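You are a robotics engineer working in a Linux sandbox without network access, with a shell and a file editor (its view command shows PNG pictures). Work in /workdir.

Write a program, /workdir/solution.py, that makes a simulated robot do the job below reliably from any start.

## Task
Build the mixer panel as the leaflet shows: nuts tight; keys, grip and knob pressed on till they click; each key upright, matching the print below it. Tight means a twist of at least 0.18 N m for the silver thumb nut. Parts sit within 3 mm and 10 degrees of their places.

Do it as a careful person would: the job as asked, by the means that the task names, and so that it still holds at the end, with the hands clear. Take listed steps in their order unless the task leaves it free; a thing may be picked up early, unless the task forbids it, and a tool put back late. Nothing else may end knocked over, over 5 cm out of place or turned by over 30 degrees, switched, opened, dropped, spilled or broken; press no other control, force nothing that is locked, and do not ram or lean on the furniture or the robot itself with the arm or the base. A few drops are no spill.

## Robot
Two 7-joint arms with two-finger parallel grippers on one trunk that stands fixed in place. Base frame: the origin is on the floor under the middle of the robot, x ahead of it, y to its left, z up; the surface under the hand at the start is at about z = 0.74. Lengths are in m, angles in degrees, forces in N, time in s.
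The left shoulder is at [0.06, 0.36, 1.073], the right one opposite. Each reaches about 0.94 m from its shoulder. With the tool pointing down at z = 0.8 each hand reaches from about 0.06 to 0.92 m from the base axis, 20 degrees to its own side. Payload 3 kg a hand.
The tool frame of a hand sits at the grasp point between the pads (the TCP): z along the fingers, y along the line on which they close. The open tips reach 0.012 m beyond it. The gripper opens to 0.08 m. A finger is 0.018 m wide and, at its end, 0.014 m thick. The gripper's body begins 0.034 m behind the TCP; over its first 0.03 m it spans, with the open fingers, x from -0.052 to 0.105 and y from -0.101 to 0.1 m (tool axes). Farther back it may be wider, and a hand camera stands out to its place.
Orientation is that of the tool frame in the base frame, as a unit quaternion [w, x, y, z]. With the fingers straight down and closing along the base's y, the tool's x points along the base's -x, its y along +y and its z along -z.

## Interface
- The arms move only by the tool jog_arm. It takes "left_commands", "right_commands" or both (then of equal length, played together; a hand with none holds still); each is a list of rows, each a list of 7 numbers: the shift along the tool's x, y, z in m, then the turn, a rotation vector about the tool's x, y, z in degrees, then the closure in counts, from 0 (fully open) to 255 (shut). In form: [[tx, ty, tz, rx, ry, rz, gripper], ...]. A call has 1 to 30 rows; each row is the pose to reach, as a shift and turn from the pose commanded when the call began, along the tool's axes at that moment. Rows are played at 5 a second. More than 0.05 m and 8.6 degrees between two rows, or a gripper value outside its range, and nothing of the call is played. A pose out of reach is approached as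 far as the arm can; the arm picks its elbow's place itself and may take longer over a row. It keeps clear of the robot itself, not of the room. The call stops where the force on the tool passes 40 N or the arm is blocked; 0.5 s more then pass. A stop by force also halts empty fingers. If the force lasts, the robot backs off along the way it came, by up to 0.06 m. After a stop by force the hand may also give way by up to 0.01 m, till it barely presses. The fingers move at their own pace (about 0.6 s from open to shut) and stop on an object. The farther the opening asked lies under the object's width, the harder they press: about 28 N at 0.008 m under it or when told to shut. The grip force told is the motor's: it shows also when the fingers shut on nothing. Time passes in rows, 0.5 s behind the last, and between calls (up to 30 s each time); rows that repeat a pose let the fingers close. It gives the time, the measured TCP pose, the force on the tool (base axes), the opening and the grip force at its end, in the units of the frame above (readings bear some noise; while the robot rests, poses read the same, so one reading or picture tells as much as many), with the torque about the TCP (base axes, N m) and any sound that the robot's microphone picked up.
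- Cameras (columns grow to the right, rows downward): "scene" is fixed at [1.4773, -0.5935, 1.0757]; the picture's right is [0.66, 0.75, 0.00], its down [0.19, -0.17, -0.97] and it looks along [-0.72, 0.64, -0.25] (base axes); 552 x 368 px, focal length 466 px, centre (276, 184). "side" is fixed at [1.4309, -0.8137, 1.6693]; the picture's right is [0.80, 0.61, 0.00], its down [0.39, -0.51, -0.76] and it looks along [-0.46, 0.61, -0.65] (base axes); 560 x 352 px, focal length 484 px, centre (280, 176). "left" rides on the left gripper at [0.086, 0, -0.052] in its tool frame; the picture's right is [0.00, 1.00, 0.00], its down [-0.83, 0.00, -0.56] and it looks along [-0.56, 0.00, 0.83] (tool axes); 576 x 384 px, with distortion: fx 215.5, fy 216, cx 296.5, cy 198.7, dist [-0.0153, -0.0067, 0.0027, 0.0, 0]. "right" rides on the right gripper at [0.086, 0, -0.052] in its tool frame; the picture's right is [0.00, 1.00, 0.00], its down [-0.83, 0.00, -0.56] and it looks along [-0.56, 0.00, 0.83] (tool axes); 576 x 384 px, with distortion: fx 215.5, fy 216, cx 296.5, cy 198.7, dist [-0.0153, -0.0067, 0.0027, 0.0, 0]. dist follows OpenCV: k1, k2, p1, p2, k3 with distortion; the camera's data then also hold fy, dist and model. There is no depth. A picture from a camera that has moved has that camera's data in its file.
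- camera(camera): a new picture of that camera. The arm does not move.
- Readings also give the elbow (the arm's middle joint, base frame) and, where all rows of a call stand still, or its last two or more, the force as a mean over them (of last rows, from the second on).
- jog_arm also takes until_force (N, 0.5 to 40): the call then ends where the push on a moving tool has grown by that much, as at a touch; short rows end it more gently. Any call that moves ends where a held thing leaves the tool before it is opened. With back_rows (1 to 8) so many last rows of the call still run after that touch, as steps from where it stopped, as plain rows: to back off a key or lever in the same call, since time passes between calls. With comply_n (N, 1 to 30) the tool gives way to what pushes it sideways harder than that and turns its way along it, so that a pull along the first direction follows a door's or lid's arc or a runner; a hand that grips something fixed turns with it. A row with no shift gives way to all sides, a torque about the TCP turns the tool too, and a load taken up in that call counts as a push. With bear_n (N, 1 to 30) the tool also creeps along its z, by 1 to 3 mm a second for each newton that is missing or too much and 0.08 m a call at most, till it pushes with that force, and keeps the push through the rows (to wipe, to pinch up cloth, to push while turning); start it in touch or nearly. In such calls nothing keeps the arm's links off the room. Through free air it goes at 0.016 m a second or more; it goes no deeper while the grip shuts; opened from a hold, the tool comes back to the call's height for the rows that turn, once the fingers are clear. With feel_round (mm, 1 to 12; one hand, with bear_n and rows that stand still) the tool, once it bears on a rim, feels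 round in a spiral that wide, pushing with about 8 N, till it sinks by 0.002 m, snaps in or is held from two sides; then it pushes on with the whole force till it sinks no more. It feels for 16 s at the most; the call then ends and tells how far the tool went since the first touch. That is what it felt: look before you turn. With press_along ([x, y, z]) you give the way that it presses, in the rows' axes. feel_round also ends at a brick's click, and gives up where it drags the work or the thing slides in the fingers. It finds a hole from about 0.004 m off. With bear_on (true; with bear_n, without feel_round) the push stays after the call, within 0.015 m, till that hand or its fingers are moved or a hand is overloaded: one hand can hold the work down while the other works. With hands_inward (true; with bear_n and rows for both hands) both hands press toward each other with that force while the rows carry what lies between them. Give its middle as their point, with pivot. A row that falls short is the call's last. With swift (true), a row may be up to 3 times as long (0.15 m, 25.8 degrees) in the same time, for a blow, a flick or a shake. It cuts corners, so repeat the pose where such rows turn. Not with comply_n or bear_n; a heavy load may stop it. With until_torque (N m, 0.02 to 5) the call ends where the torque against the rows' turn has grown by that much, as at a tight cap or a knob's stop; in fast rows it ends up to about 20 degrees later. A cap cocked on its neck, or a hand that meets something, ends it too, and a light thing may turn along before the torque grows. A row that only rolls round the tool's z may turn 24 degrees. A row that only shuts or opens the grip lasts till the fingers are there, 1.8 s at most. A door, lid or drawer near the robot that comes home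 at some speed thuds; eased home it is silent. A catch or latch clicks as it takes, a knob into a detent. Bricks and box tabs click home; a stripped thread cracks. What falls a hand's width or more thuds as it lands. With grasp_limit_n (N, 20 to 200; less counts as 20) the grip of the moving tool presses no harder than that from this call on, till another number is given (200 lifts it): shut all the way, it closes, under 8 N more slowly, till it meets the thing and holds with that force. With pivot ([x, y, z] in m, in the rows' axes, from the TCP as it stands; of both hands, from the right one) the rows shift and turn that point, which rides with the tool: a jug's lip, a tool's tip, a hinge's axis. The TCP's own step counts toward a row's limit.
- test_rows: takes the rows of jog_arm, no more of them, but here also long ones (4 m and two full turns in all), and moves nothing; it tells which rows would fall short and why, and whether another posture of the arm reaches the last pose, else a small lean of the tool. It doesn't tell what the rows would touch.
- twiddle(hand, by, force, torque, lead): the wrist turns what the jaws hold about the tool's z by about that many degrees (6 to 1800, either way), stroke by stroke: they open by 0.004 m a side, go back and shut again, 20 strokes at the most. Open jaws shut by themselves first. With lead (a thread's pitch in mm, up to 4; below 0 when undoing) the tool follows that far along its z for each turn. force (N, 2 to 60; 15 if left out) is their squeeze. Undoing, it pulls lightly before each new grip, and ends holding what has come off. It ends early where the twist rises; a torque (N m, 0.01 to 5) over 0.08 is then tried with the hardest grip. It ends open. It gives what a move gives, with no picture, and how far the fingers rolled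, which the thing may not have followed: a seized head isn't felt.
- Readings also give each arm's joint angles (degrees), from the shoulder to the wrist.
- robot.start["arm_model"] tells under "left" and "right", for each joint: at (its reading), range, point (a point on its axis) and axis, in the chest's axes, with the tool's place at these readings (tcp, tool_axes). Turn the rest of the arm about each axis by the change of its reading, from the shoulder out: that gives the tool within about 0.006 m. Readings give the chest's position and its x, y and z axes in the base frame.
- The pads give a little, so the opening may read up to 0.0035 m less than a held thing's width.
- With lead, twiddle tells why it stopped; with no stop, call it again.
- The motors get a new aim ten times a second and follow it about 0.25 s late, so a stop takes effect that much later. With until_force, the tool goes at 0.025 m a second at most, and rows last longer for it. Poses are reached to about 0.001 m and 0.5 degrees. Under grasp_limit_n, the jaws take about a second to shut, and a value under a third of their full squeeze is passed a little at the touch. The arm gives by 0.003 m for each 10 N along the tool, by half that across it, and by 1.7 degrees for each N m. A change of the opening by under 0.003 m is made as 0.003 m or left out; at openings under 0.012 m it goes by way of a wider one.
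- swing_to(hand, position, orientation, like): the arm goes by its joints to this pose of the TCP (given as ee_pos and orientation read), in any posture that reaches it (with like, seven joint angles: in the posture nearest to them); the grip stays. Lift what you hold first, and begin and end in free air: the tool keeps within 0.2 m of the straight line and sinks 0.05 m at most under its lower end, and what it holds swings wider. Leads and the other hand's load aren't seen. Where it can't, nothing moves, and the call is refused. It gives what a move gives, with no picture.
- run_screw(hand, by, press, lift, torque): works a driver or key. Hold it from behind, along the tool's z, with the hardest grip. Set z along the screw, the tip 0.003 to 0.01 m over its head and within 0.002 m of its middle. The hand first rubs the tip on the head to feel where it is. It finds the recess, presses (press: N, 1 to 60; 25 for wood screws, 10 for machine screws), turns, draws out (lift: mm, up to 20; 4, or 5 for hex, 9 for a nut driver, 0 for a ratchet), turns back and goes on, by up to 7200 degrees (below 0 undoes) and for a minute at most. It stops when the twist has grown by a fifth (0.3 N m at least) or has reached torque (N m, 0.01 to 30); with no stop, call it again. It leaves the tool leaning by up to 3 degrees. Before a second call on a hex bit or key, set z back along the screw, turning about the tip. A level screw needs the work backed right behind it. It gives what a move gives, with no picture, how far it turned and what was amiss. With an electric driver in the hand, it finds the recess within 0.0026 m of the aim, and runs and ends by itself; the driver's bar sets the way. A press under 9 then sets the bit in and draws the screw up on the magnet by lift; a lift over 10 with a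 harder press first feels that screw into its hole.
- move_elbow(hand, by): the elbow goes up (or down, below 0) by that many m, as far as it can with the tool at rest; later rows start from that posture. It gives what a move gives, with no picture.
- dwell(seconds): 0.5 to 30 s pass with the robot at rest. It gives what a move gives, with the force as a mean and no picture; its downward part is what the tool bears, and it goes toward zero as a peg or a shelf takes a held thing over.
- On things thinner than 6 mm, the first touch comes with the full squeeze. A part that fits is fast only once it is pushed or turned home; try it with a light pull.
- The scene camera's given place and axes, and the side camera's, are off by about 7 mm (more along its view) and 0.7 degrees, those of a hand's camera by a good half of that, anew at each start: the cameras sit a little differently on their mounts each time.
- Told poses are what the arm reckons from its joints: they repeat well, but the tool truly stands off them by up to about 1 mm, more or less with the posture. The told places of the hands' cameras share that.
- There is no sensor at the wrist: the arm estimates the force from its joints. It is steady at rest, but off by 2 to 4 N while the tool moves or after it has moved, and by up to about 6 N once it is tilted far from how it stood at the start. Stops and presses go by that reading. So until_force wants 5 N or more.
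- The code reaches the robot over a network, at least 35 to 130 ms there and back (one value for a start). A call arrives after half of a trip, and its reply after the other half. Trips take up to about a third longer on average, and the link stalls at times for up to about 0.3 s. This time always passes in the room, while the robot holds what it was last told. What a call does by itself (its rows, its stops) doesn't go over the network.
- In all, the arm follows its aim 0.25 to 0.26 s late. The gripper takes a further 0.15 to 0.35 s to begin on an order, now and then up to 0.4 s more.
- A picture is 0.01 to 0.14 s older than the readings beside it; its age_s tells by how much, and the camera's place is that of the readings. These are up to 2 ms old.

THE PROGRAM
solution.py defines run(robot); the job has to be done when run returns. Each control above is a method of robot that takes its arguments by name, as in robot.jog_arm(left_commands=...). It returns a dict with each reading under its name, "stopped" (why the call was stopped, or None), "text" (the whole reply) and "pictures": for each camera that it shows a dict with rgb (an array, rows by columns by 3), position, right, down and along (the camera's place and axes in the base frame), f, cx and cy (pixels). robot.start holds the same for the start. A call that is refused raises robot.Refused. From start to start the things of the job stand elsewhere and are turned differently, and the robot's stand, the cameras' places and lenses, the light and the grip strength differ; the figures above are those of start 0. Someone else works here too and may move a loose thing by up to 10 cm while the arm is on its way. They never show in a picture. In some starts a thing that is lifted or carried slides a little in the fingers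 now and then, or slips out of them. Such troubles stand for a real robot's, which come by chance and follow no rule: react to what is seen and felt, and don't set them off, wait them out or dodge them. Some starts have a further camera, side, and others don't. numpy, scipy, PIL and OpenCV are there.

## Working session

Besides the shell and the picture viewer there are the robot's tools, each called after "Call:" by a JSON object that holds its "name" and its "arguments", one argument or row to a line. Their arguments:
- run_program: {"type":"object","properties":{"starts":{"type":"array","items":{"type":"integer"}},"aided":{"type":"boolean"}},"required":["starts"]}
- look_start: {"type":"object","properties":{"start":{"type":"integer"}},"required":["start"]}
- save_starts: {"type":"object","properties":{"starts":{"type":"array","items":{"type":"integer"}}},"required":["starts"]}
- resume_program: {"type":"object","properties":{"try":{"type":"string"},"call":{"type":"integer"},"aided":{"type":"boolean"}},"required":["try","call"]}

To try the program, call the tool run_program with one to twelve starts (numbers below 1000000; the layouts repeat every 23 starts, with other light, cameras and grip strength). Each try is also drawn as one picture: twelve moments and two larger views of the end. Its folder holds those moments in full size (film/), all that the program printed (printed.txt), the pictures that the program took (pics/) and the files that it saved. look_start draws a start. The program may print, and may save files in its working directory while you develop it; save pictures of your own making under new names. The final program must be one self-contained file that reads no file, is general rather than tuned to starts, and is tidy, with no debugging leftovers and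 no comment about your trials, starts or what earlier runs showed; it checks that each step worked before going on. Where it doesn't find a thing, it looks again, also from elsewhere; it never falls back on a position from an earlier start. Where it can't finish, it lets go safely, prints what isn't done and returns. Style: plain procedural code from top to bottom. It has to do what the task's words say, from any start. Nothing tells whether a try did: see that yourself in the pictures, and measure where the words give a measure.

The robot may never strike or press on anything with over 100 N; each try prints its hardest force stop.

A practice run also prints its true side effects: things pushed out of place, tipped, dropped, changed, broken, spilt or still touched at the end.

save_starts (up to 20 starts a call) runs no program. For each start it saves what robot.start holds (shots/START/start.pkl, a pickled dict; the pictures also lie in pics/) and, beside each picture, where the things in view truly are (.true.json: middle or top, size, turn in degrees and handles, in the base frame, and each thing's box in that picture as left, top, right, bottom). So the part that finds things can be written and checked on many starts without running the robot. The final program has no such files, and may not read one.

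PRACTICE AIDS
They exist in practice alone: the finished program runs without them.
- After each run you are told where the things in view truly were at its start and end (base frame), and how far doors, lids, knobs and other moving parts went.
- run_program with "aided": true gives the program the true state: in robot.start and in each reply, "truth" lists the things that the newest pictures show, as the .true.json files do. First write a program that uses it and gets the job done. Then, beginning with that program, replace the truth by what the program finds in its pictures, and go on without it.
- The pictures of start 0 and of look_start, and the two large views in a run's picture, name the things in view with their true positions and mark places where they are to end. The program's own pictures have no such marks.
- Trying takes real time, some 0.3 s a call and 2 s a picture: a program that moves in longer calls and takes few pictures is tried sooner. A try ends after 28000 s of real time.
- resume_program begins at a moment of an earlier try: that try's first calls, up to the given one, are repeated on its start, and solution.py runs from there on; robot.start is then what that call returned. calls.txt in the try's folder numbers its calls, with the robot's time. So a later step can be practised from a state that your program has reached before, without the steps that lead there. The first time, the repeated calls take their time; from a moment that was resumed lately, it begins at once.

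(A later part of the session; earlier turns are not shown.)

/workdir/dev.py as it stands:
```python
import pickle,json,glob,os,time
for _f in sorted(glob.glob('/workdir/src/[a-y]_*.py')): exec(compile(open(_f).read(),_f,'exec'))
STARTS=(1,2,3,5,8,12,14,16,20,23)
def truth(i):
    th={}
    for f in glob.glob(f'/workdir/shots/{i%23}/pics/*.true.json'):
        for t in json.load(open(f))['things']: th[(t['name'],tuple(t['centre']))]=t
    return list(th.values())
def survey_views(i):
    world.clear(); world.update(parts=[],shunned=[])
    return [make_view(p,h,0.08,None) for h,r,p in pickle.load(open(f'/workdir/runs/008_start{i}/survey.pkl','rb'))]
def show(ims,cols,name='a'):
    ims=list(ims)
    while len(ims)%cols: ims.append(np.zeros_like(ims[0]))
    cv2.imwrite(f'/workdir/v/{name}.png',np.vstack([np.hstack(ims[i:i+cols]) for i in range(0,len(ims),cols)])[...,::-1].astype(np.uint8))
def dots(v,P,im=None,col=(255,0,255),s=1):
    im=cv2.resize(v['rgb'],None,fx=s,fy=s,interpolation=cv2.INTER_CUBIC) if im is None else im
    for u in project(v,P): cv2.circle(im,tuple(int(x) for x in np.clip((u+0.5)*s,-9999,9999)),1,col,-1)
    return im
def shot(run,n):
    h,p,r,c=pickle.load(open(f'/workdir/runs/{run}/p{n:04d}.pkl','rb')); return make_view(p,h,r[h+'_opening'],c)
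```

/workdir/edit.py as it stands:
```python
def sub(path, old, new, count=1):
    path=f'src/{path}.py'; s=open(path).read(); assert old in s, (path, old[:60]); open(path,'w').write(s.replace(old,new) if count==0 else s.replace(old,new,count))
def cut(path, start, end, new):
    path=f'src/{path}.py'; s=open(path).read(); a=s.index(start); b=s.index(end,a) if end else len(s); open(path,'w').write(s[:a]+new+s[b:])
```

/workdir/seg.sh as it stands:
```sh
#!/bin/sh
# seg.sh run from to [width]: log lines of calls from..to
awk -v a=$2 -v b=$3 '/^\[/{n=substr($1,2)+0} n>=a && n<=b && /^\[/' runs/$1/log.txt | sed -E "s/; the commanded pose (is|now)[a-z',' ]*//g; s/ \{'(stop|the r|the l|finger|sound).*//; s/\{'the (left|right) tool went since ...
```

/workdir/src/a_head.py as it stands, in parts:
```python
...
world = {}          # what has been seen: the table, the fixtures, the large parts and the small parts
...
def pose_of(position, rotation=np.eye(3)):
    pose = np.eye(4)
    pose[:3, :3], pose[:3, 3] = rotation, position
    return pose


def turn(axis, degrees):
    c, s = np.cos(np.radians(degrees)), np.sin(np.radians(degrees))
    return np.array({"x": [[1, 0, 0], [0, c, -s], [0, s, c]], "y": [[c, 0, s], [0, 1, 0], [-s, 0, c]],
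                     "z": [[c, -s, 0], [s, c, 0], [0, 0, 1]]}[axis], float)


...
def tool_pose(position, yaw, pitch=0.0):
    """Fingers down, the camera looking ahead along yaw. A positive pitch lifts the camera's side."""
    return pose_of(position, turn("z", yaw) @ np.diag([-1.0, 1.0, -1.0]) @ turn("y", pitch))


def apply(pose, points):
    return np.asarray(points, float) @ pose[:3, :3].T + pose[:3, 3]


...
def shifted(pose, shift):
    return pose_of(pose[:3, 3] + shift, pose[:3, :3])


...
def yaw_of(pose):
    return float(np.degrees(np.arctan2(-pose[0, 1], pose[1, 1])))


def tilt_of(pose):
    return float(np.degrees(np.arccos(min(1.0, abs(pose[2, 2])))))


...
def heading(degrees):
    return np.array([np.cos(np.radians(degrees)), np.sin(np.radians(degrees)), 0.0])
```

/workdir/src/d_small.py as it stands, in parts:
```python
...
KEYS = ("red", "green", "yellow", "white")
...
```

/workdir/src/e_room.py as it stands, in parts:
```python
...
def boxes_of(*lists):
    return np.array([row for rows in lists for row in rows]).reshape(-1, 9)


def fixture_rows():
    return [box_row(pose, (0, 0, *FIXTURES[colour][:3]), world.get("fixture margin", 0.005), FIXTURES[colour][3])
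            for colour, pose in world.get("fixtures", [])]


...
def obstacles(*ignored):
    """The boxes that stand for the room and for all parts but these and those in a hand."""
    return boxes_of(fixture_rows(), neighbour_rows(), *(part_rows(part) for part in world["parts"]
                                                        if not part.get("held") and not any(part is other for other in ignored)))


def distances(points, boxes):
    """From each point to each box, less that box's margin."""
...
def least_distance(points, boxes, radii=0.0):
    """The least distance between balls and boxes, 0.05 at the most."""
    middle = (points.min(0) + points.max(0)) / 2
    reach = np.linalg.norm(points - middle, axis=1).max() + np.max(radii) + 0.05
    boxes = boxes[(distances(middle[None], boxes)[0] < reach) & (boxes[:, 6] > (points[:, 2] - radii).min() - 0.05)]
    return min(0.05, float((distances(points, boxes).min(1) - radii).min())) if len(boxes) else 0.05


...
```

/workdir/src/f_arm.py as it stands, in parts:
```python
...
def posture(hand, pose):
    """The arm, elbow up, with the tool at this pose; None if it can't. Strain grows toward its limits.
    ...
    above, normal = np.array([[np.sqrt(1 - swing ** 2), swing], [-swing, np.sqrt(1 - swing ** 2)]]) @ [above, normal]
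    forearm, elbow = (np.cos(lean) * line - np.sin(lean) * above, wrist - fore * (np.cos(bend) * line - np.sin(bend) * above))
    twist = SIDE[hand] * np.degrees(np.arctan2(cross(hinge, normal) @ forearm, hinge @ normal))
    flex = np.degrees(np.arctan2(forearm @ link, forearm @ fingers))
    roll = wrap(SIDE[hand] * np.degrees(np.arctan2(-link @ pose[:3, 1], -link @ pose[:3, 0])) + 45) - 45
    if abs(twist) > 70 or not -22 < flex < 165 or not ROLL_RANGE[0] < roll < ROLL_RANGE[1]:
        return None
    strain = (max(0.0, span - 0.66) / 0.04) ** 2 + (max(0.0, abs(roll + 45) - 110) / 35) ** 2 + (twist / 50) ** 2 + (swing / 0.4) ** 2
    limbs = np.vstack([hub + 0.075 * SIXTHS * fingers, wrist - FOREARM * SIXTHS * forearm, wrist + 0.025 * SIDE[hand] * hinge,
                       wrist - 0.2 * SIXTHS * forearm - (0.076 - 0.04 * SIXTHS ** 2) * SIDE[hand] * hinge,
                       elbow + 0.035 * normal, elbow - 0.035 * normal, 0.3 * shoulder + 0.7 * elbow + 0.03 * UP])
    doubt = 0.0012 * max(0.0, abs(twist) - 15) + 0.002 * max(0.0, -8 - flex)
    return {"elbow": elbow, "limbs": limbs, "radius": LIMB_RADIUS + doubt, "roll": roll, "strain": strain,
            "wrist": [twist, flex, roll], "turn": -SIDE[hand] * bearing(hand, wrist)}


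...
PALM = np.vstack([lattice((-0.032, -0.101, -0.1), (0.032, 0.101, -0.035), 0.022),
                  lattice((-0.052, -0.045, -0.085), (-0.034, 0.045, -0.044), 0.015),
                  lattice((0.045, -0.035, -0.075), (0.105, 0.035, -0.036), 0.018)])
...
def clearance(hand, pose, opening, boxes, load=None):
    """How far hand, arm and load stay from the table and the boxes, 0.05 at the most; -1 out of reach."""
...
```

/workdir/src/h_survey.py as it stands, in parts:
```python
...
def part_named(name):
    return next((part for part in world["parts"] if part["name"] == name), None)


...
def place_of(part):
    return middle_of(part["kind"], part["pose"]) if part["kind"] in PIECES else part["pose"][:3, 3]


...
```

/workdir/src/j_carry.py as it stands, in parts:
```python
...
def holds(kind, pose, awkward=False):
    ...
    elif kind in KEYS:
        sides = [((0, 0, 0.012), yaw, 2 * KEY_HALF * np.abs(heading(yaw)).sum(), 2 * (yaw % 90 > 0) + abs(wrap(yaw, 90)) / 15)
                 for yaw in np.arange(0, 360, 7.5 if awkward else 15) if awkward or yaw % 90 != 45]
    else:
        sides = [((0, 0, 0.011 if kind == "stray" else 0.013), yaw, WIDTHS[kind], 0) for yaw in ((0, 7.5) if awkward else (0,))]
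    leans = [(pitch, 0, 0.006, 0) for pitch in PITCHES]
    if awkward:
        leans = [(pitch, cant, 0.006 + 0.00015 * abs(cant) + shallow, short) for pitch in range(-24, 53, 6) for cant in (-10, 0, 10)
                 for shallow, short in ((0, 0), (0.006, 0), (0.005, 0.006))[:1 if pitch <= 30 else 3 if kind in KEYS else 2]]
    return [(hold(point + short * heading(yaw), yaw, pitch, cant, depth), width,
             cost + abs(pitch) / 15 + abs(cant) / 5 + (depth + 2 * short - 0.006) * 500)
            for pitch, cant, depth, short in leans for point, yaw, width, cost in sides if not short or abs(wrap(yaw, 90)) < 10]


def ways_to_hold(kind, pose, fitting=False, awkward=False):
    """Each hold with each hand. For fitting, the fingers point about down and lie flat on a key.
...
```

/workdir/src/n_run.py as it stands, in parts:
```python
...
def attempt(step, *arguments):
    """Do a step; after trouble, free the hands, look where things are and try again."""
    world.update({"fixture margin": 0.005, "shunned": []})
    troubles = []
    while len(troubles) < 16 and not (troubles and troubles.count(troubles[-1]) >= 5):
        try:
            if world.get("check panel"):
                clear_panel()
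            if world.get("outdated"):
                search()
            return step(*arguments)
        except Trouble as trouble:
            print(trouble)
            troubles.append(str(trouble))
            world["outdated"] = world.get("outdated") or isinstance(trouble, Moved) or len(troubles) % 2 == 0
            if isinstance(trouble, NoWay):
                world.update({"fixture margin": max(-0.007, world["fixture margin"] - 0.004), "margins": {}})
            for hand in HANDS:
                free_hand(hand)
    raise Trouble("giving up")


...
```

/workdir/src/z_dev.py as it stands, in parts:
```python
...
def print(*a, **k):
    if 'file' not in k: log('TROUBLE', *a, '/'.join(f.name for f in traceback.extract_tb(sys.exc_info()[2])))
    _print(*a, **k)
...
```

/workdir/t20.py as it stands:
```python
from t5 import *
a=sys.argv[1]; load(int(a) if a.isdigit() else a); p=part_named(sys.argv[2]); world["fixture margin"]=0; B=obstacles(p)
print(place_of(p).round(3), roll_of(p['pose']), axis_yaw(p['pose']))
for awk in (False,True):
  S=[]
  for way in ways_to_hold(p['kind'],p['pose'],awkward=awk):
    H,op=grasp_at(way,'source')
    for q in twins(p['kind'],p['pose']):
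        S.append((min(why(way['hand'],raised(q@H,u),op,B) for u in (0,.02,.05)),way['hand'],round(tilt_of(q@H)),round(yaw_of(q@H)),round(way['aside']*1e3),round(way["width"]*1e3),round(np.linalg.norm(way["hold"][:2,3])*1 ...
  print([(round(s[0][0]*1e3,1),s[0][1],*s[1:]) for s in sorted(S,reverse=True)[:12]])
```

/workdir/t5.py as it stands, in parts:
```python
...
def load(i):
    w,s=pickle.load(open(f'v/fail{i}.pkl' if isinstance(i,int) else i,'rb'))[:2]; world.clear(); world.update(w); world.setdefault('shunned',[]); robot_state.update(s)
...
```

View /workdir/v/a.png

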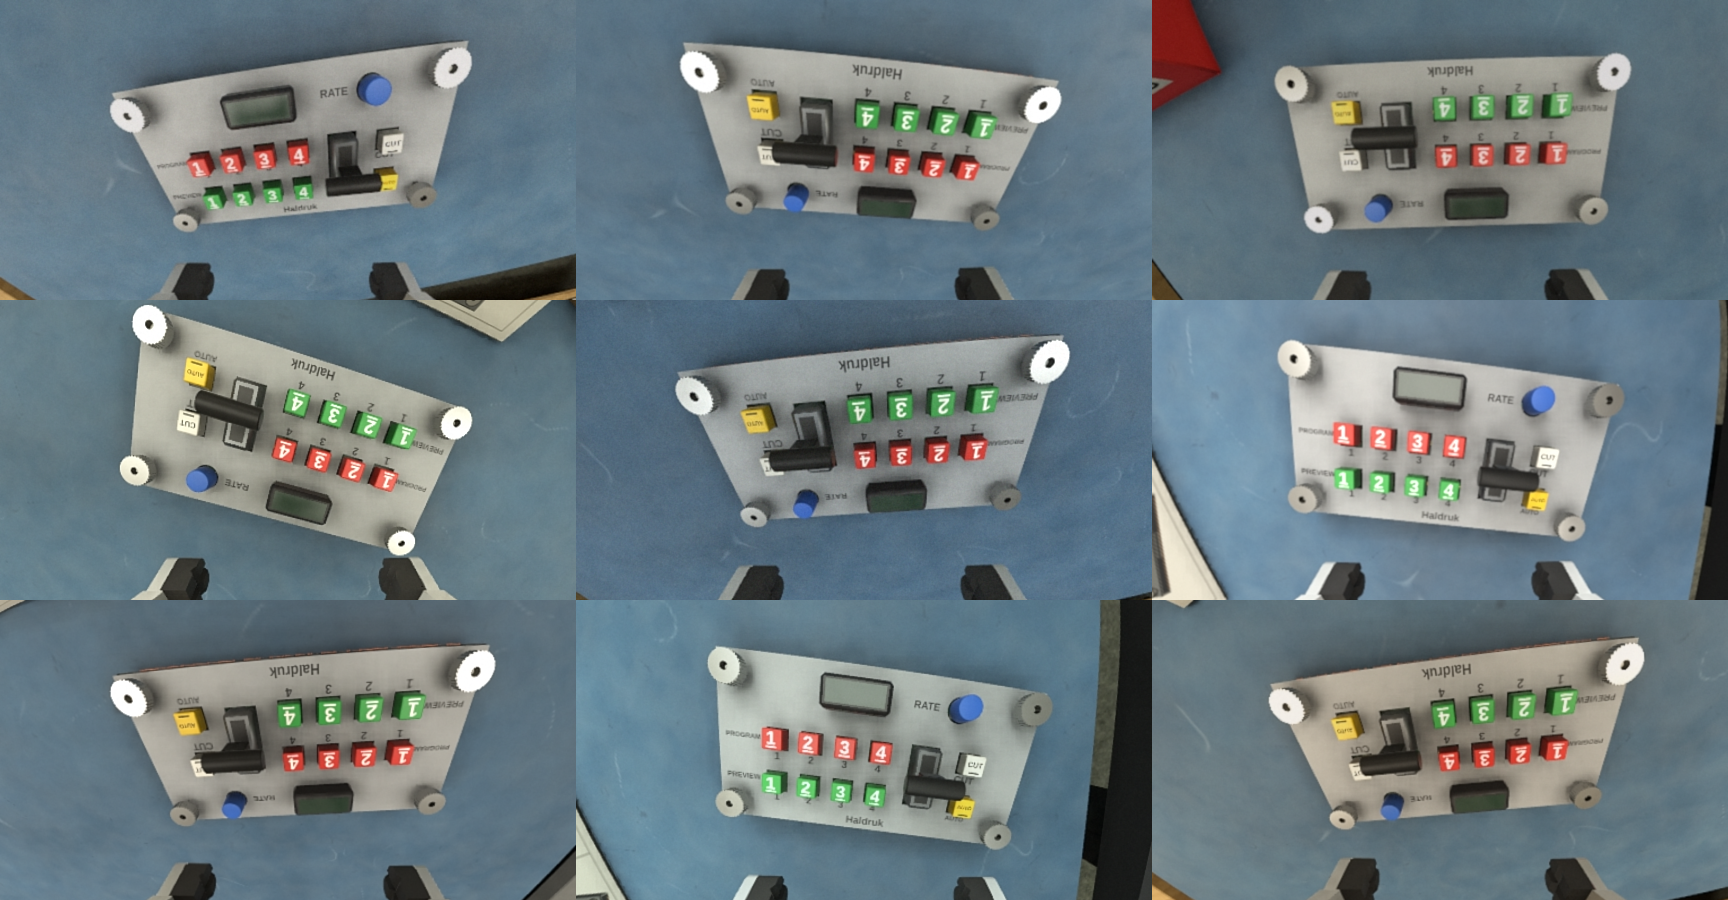

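Call:
{"name": "resume_program", "arguments": {
  "try": "024_start33",
  "call": 345
}}

```text
start 33: the program ran to its end; ended at 1931 s after 315 calls; force stops 0; side effects: none; picture: runs/025_start33/film.png
truly, at the start (base frame, m): panel chassis middle [0.715, 0.16, 0.76], turned 90.0 degrees; circuit board middle [0.785, -0.166, 0.763], turned -2.0 degrees; face plate middle [0.828, 0.533, 0.752], turned -114.0 degrees; silver thumb nut middle [0.596, 0.366, 0.748], turned 108.0 degrees; silver thumb nut middle [0.539, 0.116, 0.748], turned 37.0 degrees; silver thumb nut middle [0.647, 0.4, 0.748], turned -115.0 degrees; silver thumb nut middle [0.597, 0.494, 0.748], turned -92.0 degrees; red key cap middle [0.889, 0.057, 0.748], turned -29.0 degrees; red key cap middle [0.584, 0.11, 0.748], turned -159.0 degrees; red key cap middle [0.468, -0.139, 0.748], turned -13.0 degrees; red key cap middle [0.572, 0.259, 0.748], turned -43.0 degrees; green key cap middle [0.846, 0.139, 0.748], turned 50.0 degrees; green key cap middle [0.59, 0.026, 0.748], turned -11.0 degrees; green key cap middle [0.584, -0.1, 0.748], turned 159.0 degrees; green key cap middle [0.613, -0.053, 0.748], turned -11.0 degrees; white key cap middle [0.688, -0.047, 0.748], turned 3.0 degrees
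truly, at the end (base frame, m): panel chassis middle [0.692, 0.182, 0.76], turned 95.0 degrees; circuit board middle [0.693, 0.182, 0.781], turned 95.0 degrees; face plate middle [0.693, 0.182, 0.778], turned 95.0 degrees; silver thumb nut middle [0.761, 0.06, 0.777], turned 72.0 degrees; silver thumb nut middle [0.622, 0.304, 0.777], turned -93.0 degrees; silver thumb nut middle [0.646, 0.049, 0.777], turned -149.0 degrees; silver thumb nut middle [0.738, 0.314, 0.777], turned -134.0 degrees; red key cap middle [0.697, 0.092, 0.775], turned 95.0 degrees; red key cap middle [0.694, 0.124, 0.775], turned 95.0 degrees; red key cap middle [0.691, 0.156, 0.775], turned 96.0 degrees; red key cap middle [0.688, 0.188, 0.775], turned 96.0 degrees; green key cap middle [0.737, 0.096, 0.775], turned 95.0 degrees; green key cap middle [0.734, 0.128, 0.775], turned 95.0 degrees; green key cap middle [0.731, 0.159, 0.775], turned 95.0 degrees; green key cap middle [0.728, 0.191, 0.775], turned 95.0 degrees; white key cap middle [0.681, 0.271, 0.775], turned 95.0 degrees
no hand can bring the red 1 to its place
no hand can bring the red 1 to its place
steps 20 calls 660
```

```bash
cd /workdir; cp -r src bak/src_0555; ./seg.sh 025_start33 345 385 190 | cut -c1-190 | head -50; grep -c LEANT runs/025_start33/log.txt; for s in 42 28 43 26 37 25; do echo == $s; grep -n "TROUBLE" runs/024_start$s/log.txt | cut -c1-150; done
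```

```text
[345 1300s] RESUMED 024_start33/cp_10 0.00029999999999996696
[345 1300s] >> plan_strokes [] 0.0s
[346 1300s] left 16 examine/look_from/travel  [793.0, 60.7, 794.4] F [1.6, 1.8, -0.4] o 0.0798 0.1  
[347 1304s] camera left g/examine/look_from/look
[347 1304s] >> measure_small ('red 1', '[888.2, 55.0, 740.0] y-30.4 t0.0') 0.2s
[347 1304s] >> examine ('red 1', 0, '[888.2, 55.0, 740.0] y-30.4 t0.0') 4.8s
[347 1304s] TROUBLE no hand can bring the red 1 to its place press_on/bring_over/plan_small
[348 1304s] left 6 free_hand/slide  [792.7, 61.2, 834.5] F [-0.4, -0.5, 1.0] o 0.0798 0.0  
[348 1308s] >> plan_strokes [] 0.7s
[348 1308s] TROUBLE no hand can bring the red 1 to its place press_on/bring_over/plan_small
[349 1308s] left 24 search/overview/travel  [740.5, 219.5, 1120.1] F [-1.1, 0.8, 2.4] o 0.0798 0.1  
[350 1315s] camera left g/search/overview/look
[351 1315s] left 8 search/overview/travel  [520.6, 329.7, 1121.3] F [1.5, -0.8, 1.0] o 0.0798 0.0  
[352 1317s] camera left g/search/overview/look
[353 1317s] left 6 overview/travel/travel  [500.4, 499.3, 1101.7] F [0.3, -0.2, 0.4] o 0.0798 0.1  
[354 1319s] right 12 search/overview/travel  [740.0, -220.2, 1120.3] F [-0.5, -0.9, -1.1] o 0.0801 0.1  
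[355 1323s] camera right g/search/overview/look
[356 1323s] right 8 search/overview/travel  [519.6, -330.1, 1120.0] F [0.8, 0.9, -0.5] o 0.0801 0.1  
[357 1326s] camera right g/search/overview/look
[357 1326s] >> search green green green green grip knob red red white yellow 18.4s
[357 1326s] >> plan_strokes [] 0.7s
[358 1326s] right 6 look_from/travel/travel  [499.6, -500.5, 1100.1] F [-0.6, 0.8, -0.6] o 0.0801 0.1  
[359 1333s] left 25 inspect_panel/look_from/travel  [641.8, 180.7, 901.4] F [0.0, -0.1, -0.3] o 0.0798 0.1  
[360 1339s] camera left take/inspect_panel/look_from/look
[360 1339s] >> measure_panel [692.4, 180.9, 740.0] y95.3 t0.0 0.0s
[361 1339s] left 8 inspect/look_from/travel  [834.8, 74.8, 796.9] F [-0.8, 0.6, 3.0] o 0.0798 0.0  
[362 1342s] camera left take/inspect/look_from/look
[362 1342s] >> measure_small ('red 1', '[888.8, 54.9, 740.0] y-29.2 t0.0') 0.2s
[363 1342s] left 6 g/take/travel  [877.0, 61.4, 791.8] F [0.1, 0.1, -0.4] o 0.0315 0.0  
[364 1344s] swing_to left 0 g/take/travel {'position': [0.8769379034601219, 0.06106597778411522, 0.7919590776047385], 'orientation': [0.01826012805673054, 0.9077226924282384, -0.272768432631
[365 1345s] left 8 g/take/slide {'until_force': 14} [878.0, 59.4, 767.2] F [-0.3, 1.8, 2.8] o 0.0315 0.0 
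[365 1345s] LEANT [18.9, 78.3, 2.0, 50.9, -5.0, 13.7, -190.5] [0.368, 0.252, 1.057] [0.017, 0.907, -0.274, 0.319]
[366 1347s] left 2 take/settle/slide  [878.2, 58.6, 767.6] F [-0.1, 1.5, 0.2] o 0.0315 0.1 STOP r2: the arm was blocked (upper arm on something outside){'the left upper arm leant on somethin
[366 1347s] LEANT [18.5, 78.3, 2.7, 51.1, -5.1, 12.6, -190.9] [0.3678, 0.2531, 1.0559] [0.022, 0.905, -0.274, 0.325]
[367 1348s] left 2 take/settle/slide  [878.3, 59.8, 766.4] F [0.1, 1.4, 0.7] o 0.0315 0.0 
[367 1348s] LEANT [18.6, 78.4, 2.3, 50.8, -5.4, 13.4, -190.2] [0.3678, 0.2531, 1.0559] [0.018, 0.907, -0.272, 0.321]
[368 1349s] left 3 g/take/set_jaws  [878.4, 59.8, 767.5] F [-1.7, -0.1, 0.9] o 0.0168 36.7 
[368 1349s] LEANT [18.6, 78.4, 2.4, 50.6, -5.4, 13.7, -190.3] [0.3678, 0.2531, 1.0559] [0.019, 0.907, -0.272, 0.32]
[369 1351s] left 5 g/take/slide  [877.2, 61.8, 791.9] F [-0.7, 3.0, 1.5] o 0.0168 37.6 
[369 1351s] LEANT [18.2, 73.3, 2.7, 56.2, -6.0, 13.6, -189.9] [0.369, 0.2539, 1.085] [0.018, 0.908, -0.273, 0.317]
[369 1352s] >> take ('red 1', 'left', 37, (23.0), [-2.0, 0.4, -5.6, 0.9, 4.1, -0.6]) 23.8s
[370 1352s] left 30 g/put_down/travel  [768.3, 279.5, 841.8] F [1.1, 0.9, 0.1] o 0.0168 37.1  {'hardest press of base, trunk or arm so far': '39 N', 'stops so far': 1}
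[371 1360s] left 25 g/put_down/travel  [783.4, 396.6, 792.9] F [0.5, 2.2, 1.4] o 0.0168 37.0  {'hardest press of base, trunk or arm so far': '39 N', 'stops so far': 1}
[372 1365s] move_elbow left 0 g/put_down/travel {'by': 0.043934845658744504} [783.7, 396.4, 792.1] F [-1.0, 1.0, -0.6] o 0.0168 37.5  {'hardest press of base, trunk or arm so far': '39 N', '
[373 1367s] left 9 put_down/lower {'until_force': 8} [784.2, 396.7, 767.5] F [-0.4, 1.9, 0.9] o 0.0168 36.9  {'hardest press of base, trunk or arm so far': '39 N', 'stops so far': 1}
[373 1369s] >> lower 0.0 1.7s
[374 1369s] left 3 put_down/let_go/set_jaws  [784.2, 396.7, 767.4] F [-0.4, 1.5, 0.2] o 0.0297 0.1  {'hardest press of base, trunk or arm so far': '39 N', 'stops so far': 1}
[375 1371s] left 4 put_down/let_go/slide  [783.6, 396.7, 802.0] F [-0.2, 1.3, 1.3] o 0.0297 0.0  {'hardest press of base, trunk or arm so far': '39 N', 'stops so far': 1}
[375 1372s] >> put_down ('red 1', '[784.9, 385.3, 740.0] y-90.1 t0.0') 18.7s
[376 1372s] left 6 examine/look_from/travel  [797.6, 457.0, 820.1] F [1.3, -0.6, 0.0] o 0.0801 0.1  {'hardest press of base, trunk or arm so far': '39 N', 'stops so far': 1}
5
== 42
433:[294 1162s] TROUBLE no hand can bring the red 3 to its place attempt/press_on/bring_over/plan_small
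558:[373 1309s] TROUBLE the green 4 does not click attempt/press_on
== 28
137:[99 194s] TROUBLE the nut is not between the fingers attempt/place_chassis/bring_chassis/clear_out/set_aside/carry_to_table/g/take
831:[536 1688s] TROUBLE the red 1 does not click attempt/press_on
== 43
604:[387 1345s] TROUBLE something is in the way at the red 3 attempt/press_on/bring_over/plan_small/set_aside/carry_to_table/g/take
902:[580 1745s] TROUBLE no hand can bring the green 2 to its place attempt/press_on/bring_over/plan_small
== 26
575:[365 873s] TROUBLE a nut part is not where it was attempt/screw_on/put_nut_on/next_part/set_upright/stand_up/set_aside/carry_to_table/g/take/inspe
== 37
122:[91 187s] TROUBLE the right hand was stopped on its way: stopped in row 6 (right hand): the held thing left the tool; the commanded pose is now th
267:[190 689s] TROUBLE a nut part is not where it was attempt/screw_on/put_nut_on/next_part/set_upright/stand_up/set_aside/carry_to_table/g/take/inspe
== 25
82:[66 140s] TROUBLE the nut has left the fingers attempt/place_chassis/bring_chassis/set_aside/carry_to_table/g/take/check_held
978:[627 1896s] TROUBLE the right hand was stopped on its way: stopped in row 17 (right hand): the held thing left the tool; the commanded pose is now
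```

```bash
cd /workdir && grep -n -A2 "LEANT" runs/025_start33/log.txt | grep -o "the left upper arm leant[^|]*|\?[^|]*" | head -8;  grep -B1 LEANT runs/025_start33/log.txt | cut -c100-420 | head; sed -n 1,40p runs/025_start33/printed.txt; ls runs/025_start33 | head -30; cat shots/10/pics/000_scene.true.json | python3 -c "
import json,sys
d=json.load(sys.stdin); print(d.keys()); [print(t) for t in d['things'] if 'key' not in t['name'] and 'nut' not in t['name']]"
```

```text
the left upper arm leant on something, up to 31 N | hardest press of base, trunk or arm so far: 31 N
the left upper arm leant on something, up to 40 N': '', 'hardest press of base, trunk or arm so far': '39 N', 'stops so far': 1, 'stopped in row 2 (left hand)': 'the arm was blocked (upper arm on something outside); the commanded pose is now the measured one'}
the left upper arm leant on something, up to 40 N | hardest press of base, trunk or arm so far: 39 N 
the left upper arm leant on something, up to 32 N': '', 'hardest press of base, trunk or arm so far': '39 N', 'stops so far': 1}
the left upper arm leant on something, up to 32 N': '', 'hardest press of base, trunk or arm so far': '39 N', 'stops so far': 1}
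the left upper arm leant on something, up to 30 N': '', 'hardest press of base, trunk or arm so far': '39 N', 'stops so far': 1}
 o 0.0315 0.0  {'the left upper arm leant on something, up to 31 N': '', 'hardest press of base, trunk or arm so far': '31 N'}
-0.274, 0.319]

STOP stopped in row 2 (left hand): the arm was blocked (upper arm on something outside); the commanded pose is now the measured one {'the left upper arm leant on something, up to 40 N': '', 'hardest press of base, trunk or arm so far': '39 N', 'stops so far': 1, 'stopped in row 2 (left hand)': 'the arm was blocked (uppe
5, -0.274, 0.325]

{'the left upper arm leant on something, up to 32 N': '', 'hardest press of base, trunk or arm so far': '39 N', 'stops so far': 1}
7, -0.272, 0.321]
 {'the left upper arm leant on something, up to 32 N': '', 'hardest press of base, trunk or arm so far': '39 N', 'stops so far': 1}
7, -0.272, 0.32]
no hand can bring the red 1 to its place
no hand can bring the red 1 to its place
steps 20 calls 660
calls.txt
cp_11.pkl
cp_12.pkl
cp_13.pkl
cp_14.pkl
cp_15.pkl
cp_16.pkl
cp_17.pkl
cp_18.pkl
cp_19.pkl
cp_20.pkl
cp_end.pkl
film
film.png
final.png
log.txt
p0347.pkl
p0350.pkl
p0352.pkl
p0355.pkl
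p0357.pkl
p0360.pkl
p0362.pkl
p0377.pkl
p0379.pkl
p0386.pkl
p0395.pkl
p0397.pkl
p0400.pkl
p0411.pkl
dict_keys(['time_s', 'things'])
{'name': 'panel chassis', 'centre': [0.715, 0.16, 0.76], 'size': [0.29, 0.15, 0.041], 'yaw': 90.0, 'tilt': 0, 'foot_top_z': [0.74, 0.781], 'box': [189, 152, 324, 232]}
{'name': 'circuit board', 'centre': [0.785, -0.166, 0.763], 'size': [0.276, 0.136, 0.046], 'yaw': -2.0, 'tilt': 0, 'foot_top_z': [0.74, 0.786], 'box': [68, 145, 158, 267]}
{'name': 'face plate', 'centre': [0.828, 0.533, 0.752], 'size': [0.29, 0.15, 0.025], 'yaw': -114.0, 'tilt': 0, 'foot_top_z': [0.74, 0.765], 'box': [343, 203, 490, 328]}
```

View /workdir/runs/025_start33/film.png

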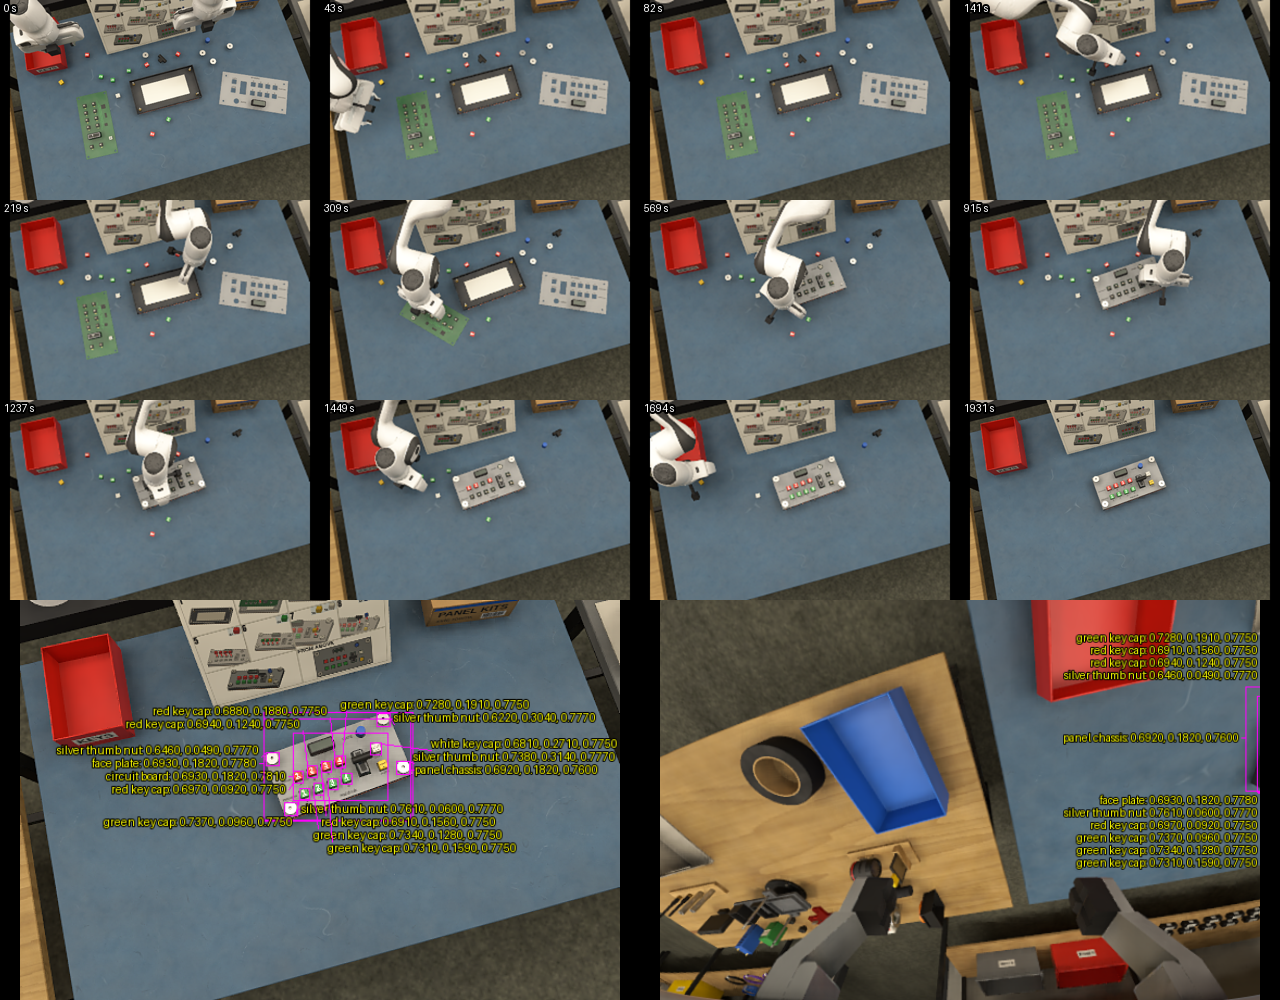

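```bash
cd /workdir; cat > t39.py <<'E'
from t5 import *
load('runs/024_start33/cp_end.pkl'); p=part_named('red 1'); world['fixture margin']=0; B=boxes_of(fixture_rows()); O=obstacles(p)
P=p['pose']
for depth,short in ((0.012,0),(0.012,0.004)):
  for cants in ((0,),(-10,10),(-20,20),(-30,30)):
    S=[]
    for yaw in np.arange(140,235,5):
      for pitch in range(18,52,2):
        for cant in cants:
         for side in (-1,1):
          T=tool_pose(place_of(p)+[0,0,0.004]+short*heading(yaw),yaw,pitch)@pose_of(np.zeros(3),turn('x',cant))@pose_of([0,side*0.025,-depth])
          a=posture('left',T)
          if a:
            d=distances(a['limbs'],B).min(1)-a['radius']; S.append((float(round(d.min()*1000,1)),round(clearance('left',T,0.08,O[len(B):])*1000,1),int(yaw),pitch,cant,side,np.round(a['wrist']).tolist()))
    print(depth,short,cants); [print('   ',s) for s in sorted([s for s in S if s[1]>0],reverse=True)[:2]]
E
python3 t39.py
```

```text
0.012 0 (0,)
    (-3.1, 2.0, 150, 40, 0, 1, [9.0, 10.0, -200.0])
    (-4.4, 2.8, 150, 38, 0, 1, [8.0, 13.0, -199.0])
0.012 0 (-10, 10)
    (-3.3, np.float64(2.5), 160, 38, -10, 1, [14.0, 14.0, -200.0])
    (-5.2, np.float64(2.6), 160, 36, -10, 1, [13.0, 18.0, -198.0])
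0.012 0 (-20, 20)
0.012 0 (-30, 30)
0.012 0.004 (0,)
    (1.4, 2.4, 150, 36, 0, 1, [9.0, 15.0, -198.0])
    (-1.3, 5.6, 150, 34, 0, 1, [8.0, 18.0, -197.0])
0.012 0.004 (-10, 10)
    (2.7, np.float64(2.5), 160, 38, -10, 1, [16.0, 13.0, -202.0])
    (2.4, np.float64(2.6), 160, 36, -10, 1, [15.0, 16.0, -200.0])
0.012 0.004 (-20, 20)
0.012 0.004 (-30, 30)
```

```bash
cd /workdir && cat > t40.py <<'E'
import t5
from t5 import *
load('runs/024_start33/cp_end.pkl'); p=part_named('red 1'); world['fixture margin']=0; B=boxes_of(fixture_rows()); O=obstacles(p)
P=p['pose']; import sys
G=posture.__globals__
for lim in (-202,-208):
 G['ROLL_RANGE']=(lim,105)
 for ov,opening in ((0.004,0.08),(0.004,0.025),(0.006,0.08)):
    S=[]
    for yaw in np.arange(135,200,3):
      for pitch in range(22,48,2):
        for cant in (-15,-10,-5,0,5,10):
         for u in (-0.003,0,0.003):
          R=tool_pose([0,0,0],yaw,pitch)@pose_of(np.zeros(3),turn('x',cant))
          c=apply(P,[-0.009,-0.009,0.016])
          T=shifted(R,c)@pose_of([u,opening/2-0.003,ov-0.012])
          a=posture('left',T)
          if a:
            d=distances(a['limbs'],B).min(1)-a['radius']; S.append((float(round(d.min()*1000,1)),round(float(clearance('left',T,opening,O[len(B):]))*1000,1),int(yaw),pitch,cant,u,np.round(a['wrist']).tolist(),T[:3,3].round(4).tolist()))
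    print(lim,ov,opening); [print('   ',s) for s in sorted([s for s in S if s[1]>0.5],reverse=True)[:2]]; print('   free',max(S))
E
python3 t40.py; python3 -c "
import pickle; M=pickle.load(open('/workdir/shots/0/start.pkl','rb'))['arm_model']; print(M['left']['range'])"
```

```text
-202 0.004 0.08
    (15.2, 0.8, 153, 34, -5, -0.003, [14.0, 17.0, -201.0], [0.8516, 0.0235, 0.7636])
    (14.6, 2.4, 153, 36, -5, 0, [15.0, 14.0, -202.0], [0.8536, 0.0225, 0.7651])
   free (15.9, 0.5, 147, 34, 0, -0.003, [11.0, 16.0, -202.0], [0.8499, 0.0245, 0.761])
-202 0.004 0.025
    (10.0, 1.0, 156, 38, -5, -0.003, [13.0, 11.0, -200.0], [0.8652, 0.0469, 0.7611])
    (8.7, 4.0, 156, 36, -5, -0.003, [13.0, 14.0, -199.0], [0.8653, 0.0468, 0.7614])
   free (10.0, 1.0, 156, 38, -5, -0.003, [13.0, 11.0, -200.0], [0.8652, 0.0469, 0.7611])
-202 0.006 0.08
    (12.5, 1.3, 147, 34, 0, -0.003, [11.0, 16.0, -202.0], [0.8508, 0.0239, 0.7593])
    (11.6, 1.9, 153, 34, -5, -0.003, [14.0, 17.0, -200.0], [0.8526, 0.0228, 0.762])
   free (12.5, 1.3, 147, 34, 0, -0.003, [11.0, 16.0, -202.0], [0.8508, 0.0239, 0.7593])
-208 0.004 0.08
    (16.6, 1.2, 144, 32, 0, -0.003, [13.0, 19.0, -206.0], [0.8486, 0.0258, 0.7612])
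    (15.2, 0.8, 153, 34, -5, -0.003, [14.0, 17.0, -201.0], [0.8516, 0.0235, 0.7636])
   free (18.2, -5.8, 141, 38, 5, -0.003, [10.0, 8.0, -207.0], [0.8481, 0.0259, 0.7579])
-208 0.004 0.025
    (10.0, 1.0, 156, 38, -5, -0.003, [13.0, 11.0, -200.0], [0.8652, 0.0469, 0.7611])
    (8.7, 4.0, 156, 36, -5, -0.003, [13.0, 14.0, -199.0], [0.8653, 0.0468, 0.7614])
   free (10.0, 1.0, 156, 38, -5, -0.003, [13.0, 11.0, -200.0], [0.8652, 0.0469, 0.7611])
-208 0.006 0.08
    (13.6, 1.1, 153, 36, -5, -0.003, [15.0, 14.0, -202.0], [0.8524, 0.0229, 0.7617])
    (13.2, 1.9, 144, 32, 0, -0.003, [13.0, 20.0, -206.0], [0.8495, 0.0252, 0.7595])
   free (14.8, -5.0, 141, 38, 5, -0.003, [10.0, 8.0, -207.0], [0.8492, 0.0252, 0.7563])
[[-164.0, 164.0], [-99.0, 99.0], [-164.0, 164.0], [6.0, 174.0], [-164.0, 164.0], [-33.0, 179.0], [-209.0, 119.0]]
```

```bash
cd /workdir && sed -i 's/c=apply(P,\[-0.009,-0.009,0.016\])/c=apply(P,[-0.009,0.009,0.016])/; s/(0.004,0.08),(0.004,0.025),(0.006,0.08)/(0.004,0.08),(0.004,0.024),(0.003,0.024),(0.006,0.08)/; s/for u in (-0.003,0,0.003)/for u in (-0.006,-0.003,0)/' t40.py && python3 t40.py
```

```text
-202 0.004 0.08
    (12.4, 1.5, 156, 36, -5, -0.006, [12.0, 13.0, -198.0], [0.8598, 0.0389, 0.7615])
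    (11.2, 1.6, 153, 32, -5, -0.006, [14.0, 21.0, -201.0], [0.8587, 0.04, 0.7623])
   free (13.3, -4.2, 150, 38, 0, -0.006, [10.0, 9.0, -201.0], [0.8581, 0.04, 0.7586])
-202 0.004 0.024
    (5.0, 0.6, 147, 38, 5, -0.006, [6.0, 9.0, -199.0], [0.872, 0.0641, 0.758])
    (4.8, 1.0, 153, 36, 0, -0.006, [8.0, 14.0, -196.0], [0.8724, 0.0636, 0.7589])
   free (6.8, -4.1, 165, 38, -10, -0.006, [13.0, 10.0, -195.0], [0.8729, 0.0628, 0.7597])
-202 0.003 0.024
    (6.7, 1.1, 153, 36, 0, -0.006, [8.0, 13.0, -196.0], [0.8718, 0.0638, 0.7598])
    (6.3, 0.7, 147, 36, 5, -0.006, [5.0, 12.0, -197.0], [0.8716, 0.0643, 0.7591])
   free (8.5, -3.3, 165, 38, -10, -0.006, [13.0, 10.0, -195.0], [0.8723, 0.0631, 0.7605])
-202 0.006 0.08
    (8.8, 0.7, 156, 36, -5, -0.006, [12.0, 14.0, -198.0], [0.8608, 0.0382, 0.7599])
    (7.6, 1.7, 153, 32, -5, -0.006, [13.0, 21.0, -201.0], [0.8596, 0.0394, 0.7606])
   free (9.8, -1.4, 156, 38, -5, -0.006, [12.0, 11.0, -199.0], [0.8607, 0.0383, 0.7596])
-208 0.004 0.08
    (13.8, 0.9, 147, 36, 0, -0.003, [13.0, 14.0, -206.0], [0.8588, 0.0401, 0.7607])
    (13.6, 0.9, 153, 34, -5, -0.006, [15.0, 17.0, -203.0], [0.8585, 0.0401, 0.7619])
   free (16.1, -0.9, 147, 36, 0, -0.006, [14.0, 13.0, -207.0], [0.8568, 0.0414, 0.7589])
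-208 0.004 0.024
    (6.1, 1.0, 150, 36, 0, -0.006, [11.0, 14.0, -203.0], [0.8722, 0.0642, 0.7589])
    (6.0, 1.5, 144, 36, 5, -0.006, [8.0, 13.0, -204.0], [0.8719, 0.0648, 0.7583])
   free (7.7, -4.4, 156, 38, -5, -0.006, [14.0, 12.0, -203.0], [0.8724, 0.0638, 0.7592])
-208 0.003 0.024
    (8.7, 0.8, 144, 38, 5, -0.006, [9.0, 10.0, -206.0], [0.8713, 0.0651, 0.7588])
    (7.9, 1.8, 150, 36, 0, -0.006, [11.0, 14.0, -203.0], [0.8717, 0.0645, 0.7598])
   free (9.3, -3.6, 156, 38, -5, -0.006, [14.0, 12.0, -203.0], [0.8718, 0.0641, 0.76])
-208 0.006 0.08
    (11.2, 1.0, 153, 36, -5, -0.006, [16.0, 14.0, -205.0], [0.8593, 0.0395, 0.7599])
    (11.2, 0.7, 147, 34, 0, -0.006, [12.0, 16.0, -204.0], [0.8578, 0.0407, 0.7576])
   free (12.7, -2.5, 147, 36, 0, -0.006, [13.0, 13.0, -206.0], [0.8578, 0.0408, 0.7573])
```

```bash
cd /workdir && cat > e.py <<'E'
from edit import *
sub('f_arm','''    limbs = np.vstack([hub''','''    housing = elbow - 0.005 * above - 0.003 * line
    limbs = np.vstack([hub''')
sub('f_arm','elbow + 0.035 * normal, elbow - 0.035 * normal,','housing + 0.035 * normal, housing - 0.035 * normal,')
sub('j_carry','''((0, 0), (0.006, 0), (0.005, 0.006))[:1 if pitch <= 30 else 3 if kind in KEYS else 2]]''',
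'''((0, 0), (0.006, 0), (0.005, 0.006), (0.0035, 0.0138))[:1 if pitch <= 30 else 4 if kind in KEYS else 2]]''')
sub('n_run','max(-0.007, world["fixture margin"] - 0.004)','max(-0.004, world["fixture margin"] - 0.003)')
E
python3 e.py; python3 t20.py runs/024_start33/cp_end.pkl "red 1" | tail -1; cat t5.py | head -30
```

```text
[(0.3, 'palm', 'left', 37, 148, 0, 20, 20), (-0.2, 'palm', 'left', 36, 157, 0, 20, 19), (-1.2, 'palm', 'left', 43, 149, 0, 20, 21), (-3.8, 'limb', 'left', 37, 163, 0, 20, 20), (-4.3, 'palm', 'left', 37, 156, 0, 18, 20), (-4.8, 'palm', 'left', 42, 157, 0, 20, 20), (-5.7, 'limb', 'left', 43, 149, 0, 20, 14), (-6.1, 'palm', 'left', 43, 156, 0, 18, 21), (-6.5, 'limb', 'left', 37, 148, 0, 20, 13), (-8.0, 'limb', 'left', 42, 157, 0, 20, 13), (-9.4, 'limb', 'left', 36, 157, 0, 20, 12), (-9.7, 'limb', 'left', 37, 156, 0, 18, 13)]
from dev import *
import sys
def why(hand,pose,op,boxes):
    a=posture(hand,pose)
    if a is None: return (-1,'reach')
    g={'fing':apply(pose,fingers_at(op)),'palm':apply(pose,PALM)}; F=boxes_of(fixture_rows())
    r=[(min(least_distance(v,boxes),v[:,2].min()-TABLE),k+('F' if least_distance(v,F)<=least_distance(v,boxes) else '')) for k,v in g.items()]+[(least_distance(a['limbs'],boxes,a['radius']),'limb')]
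    return min(r)
def load(i):
    w,s=pickle.load(open(f'v/fail{i}.pkl' if isinstance(i,int) else i,'rb'))[:2]; world.clear(); world.update(w); world.setdefault('shunned',[]); robot_state.update(s)
def explain(i,name):
    load(i)
    p=min((p for p in loose_parts() if p['name']==name or p['kind']==name),key=lambda p:np.linalg.norm(place_of(p)-panel()[:3,3]))
    print(i,name,place_of(p).round(3),'leaflet local',apply(inverse(world['fixtures'][0][1]),place_of(p)).round(3))
    B=obstacles(p)
    place=PLACES.get(p['name']) or STUDS[sum(q['fitted'] for q in small_parts())]
    for h in HANDS:
        S=sorted(((min(why(h,raised(q@H,u),w_+.011,B) for u in (0,.02,.05)),round(tilt_of(q@H)),round(yaw_of(q@H))) for H,w_,c in holds(p['kind'],p['pose']) for q in twins(p['kind'],p['pose'])),reverse=True)
        T=sorted(((min(why(h,raised(q@H,u),w_+.006,B) for u in (0,.02,.05)),round(tilt_of(q@H)),round(yaw_of(q@H))) for H,w_,c in holds(p['kind'],panel()) for q in twins(p['kind'],seat(*place,HOME[p['kind']])) if tilt_of(q@H)<24 and c<3),reverse=True)
        f=lambda S:[(round(a*1e3),b,c,d) for (a,b),c,d in S[:4]]
        print('  ',h,f(S),f(T))
if __name__=='__main__':
  for a in sys.argv[1:]: i,n=a.split(':'); explain(int(i) if i.isdigit() else i,n)
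```

```bash
cd /workdir && cat > t41.py <<'E'
from t5 import *
load('runs/024_start33/cp_end.pkl'); p=part_named('red 1'); world['fixture margin']=0; O=obstacles(p)
for way in ways_to_hold('red',p['pose'],awkward=True):
    T=p['pose']@way['hold']
    if way['hand']=='left' and np.linalg.norm(way['hold'][:2,3])>0.017 and posture('left',T):
        d=distances(apply(T,PALM),O).min(0); a=posture('left',T)
        l=least_distance(a['limbs'],O,a['radius'])
        if l>-0.006: print(round(tilt_of(T)),round(yaw_of(T)),'palm',round(d.min()*1000,1),O[d.argmin()].round(3),'limb',round(l*1000,1),round(way['cost'],1))
E
python3 t41.py
```

```text
36 157 palm -0.2 [0.762 0.059 0.969 0.247 0.013 0.013 0.786 0.001 0.   ] limb 2.5 20.5
37 148 palm 0.3 [0.762 0.059 0.969 0.247 0.013 0.013 0.786 0.001 0.   ] limb 4.1 23.2
37 156 palm -4.3 [0.762 0.059 0.969 0.247 0.013 0.013 0.786 0.001 0.   ] limb 1.4 20.7
37 163 palm 0.8 [0.762 0.059 0.969 0.247 0.013 0.013 0.786 0.001 0.   ] limb -3.8 23.2
42 157 palm -4.8 [0.762 0.059 0.969 0.247 0.013 0.013 0.786 0.001 0.   ] limb 2.2 20.8
43 149 palm -1.2 [0.762 0.059 0.969 0.247 0.013 0.013 0.786 0.001 0.   ] limb 1.4 23.6
43 156 palm -6.1 [0.762 0.059 0.969 0.247 0.013 0.013 0.786 0.001 0.   ] limb -4.0 21.1
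```

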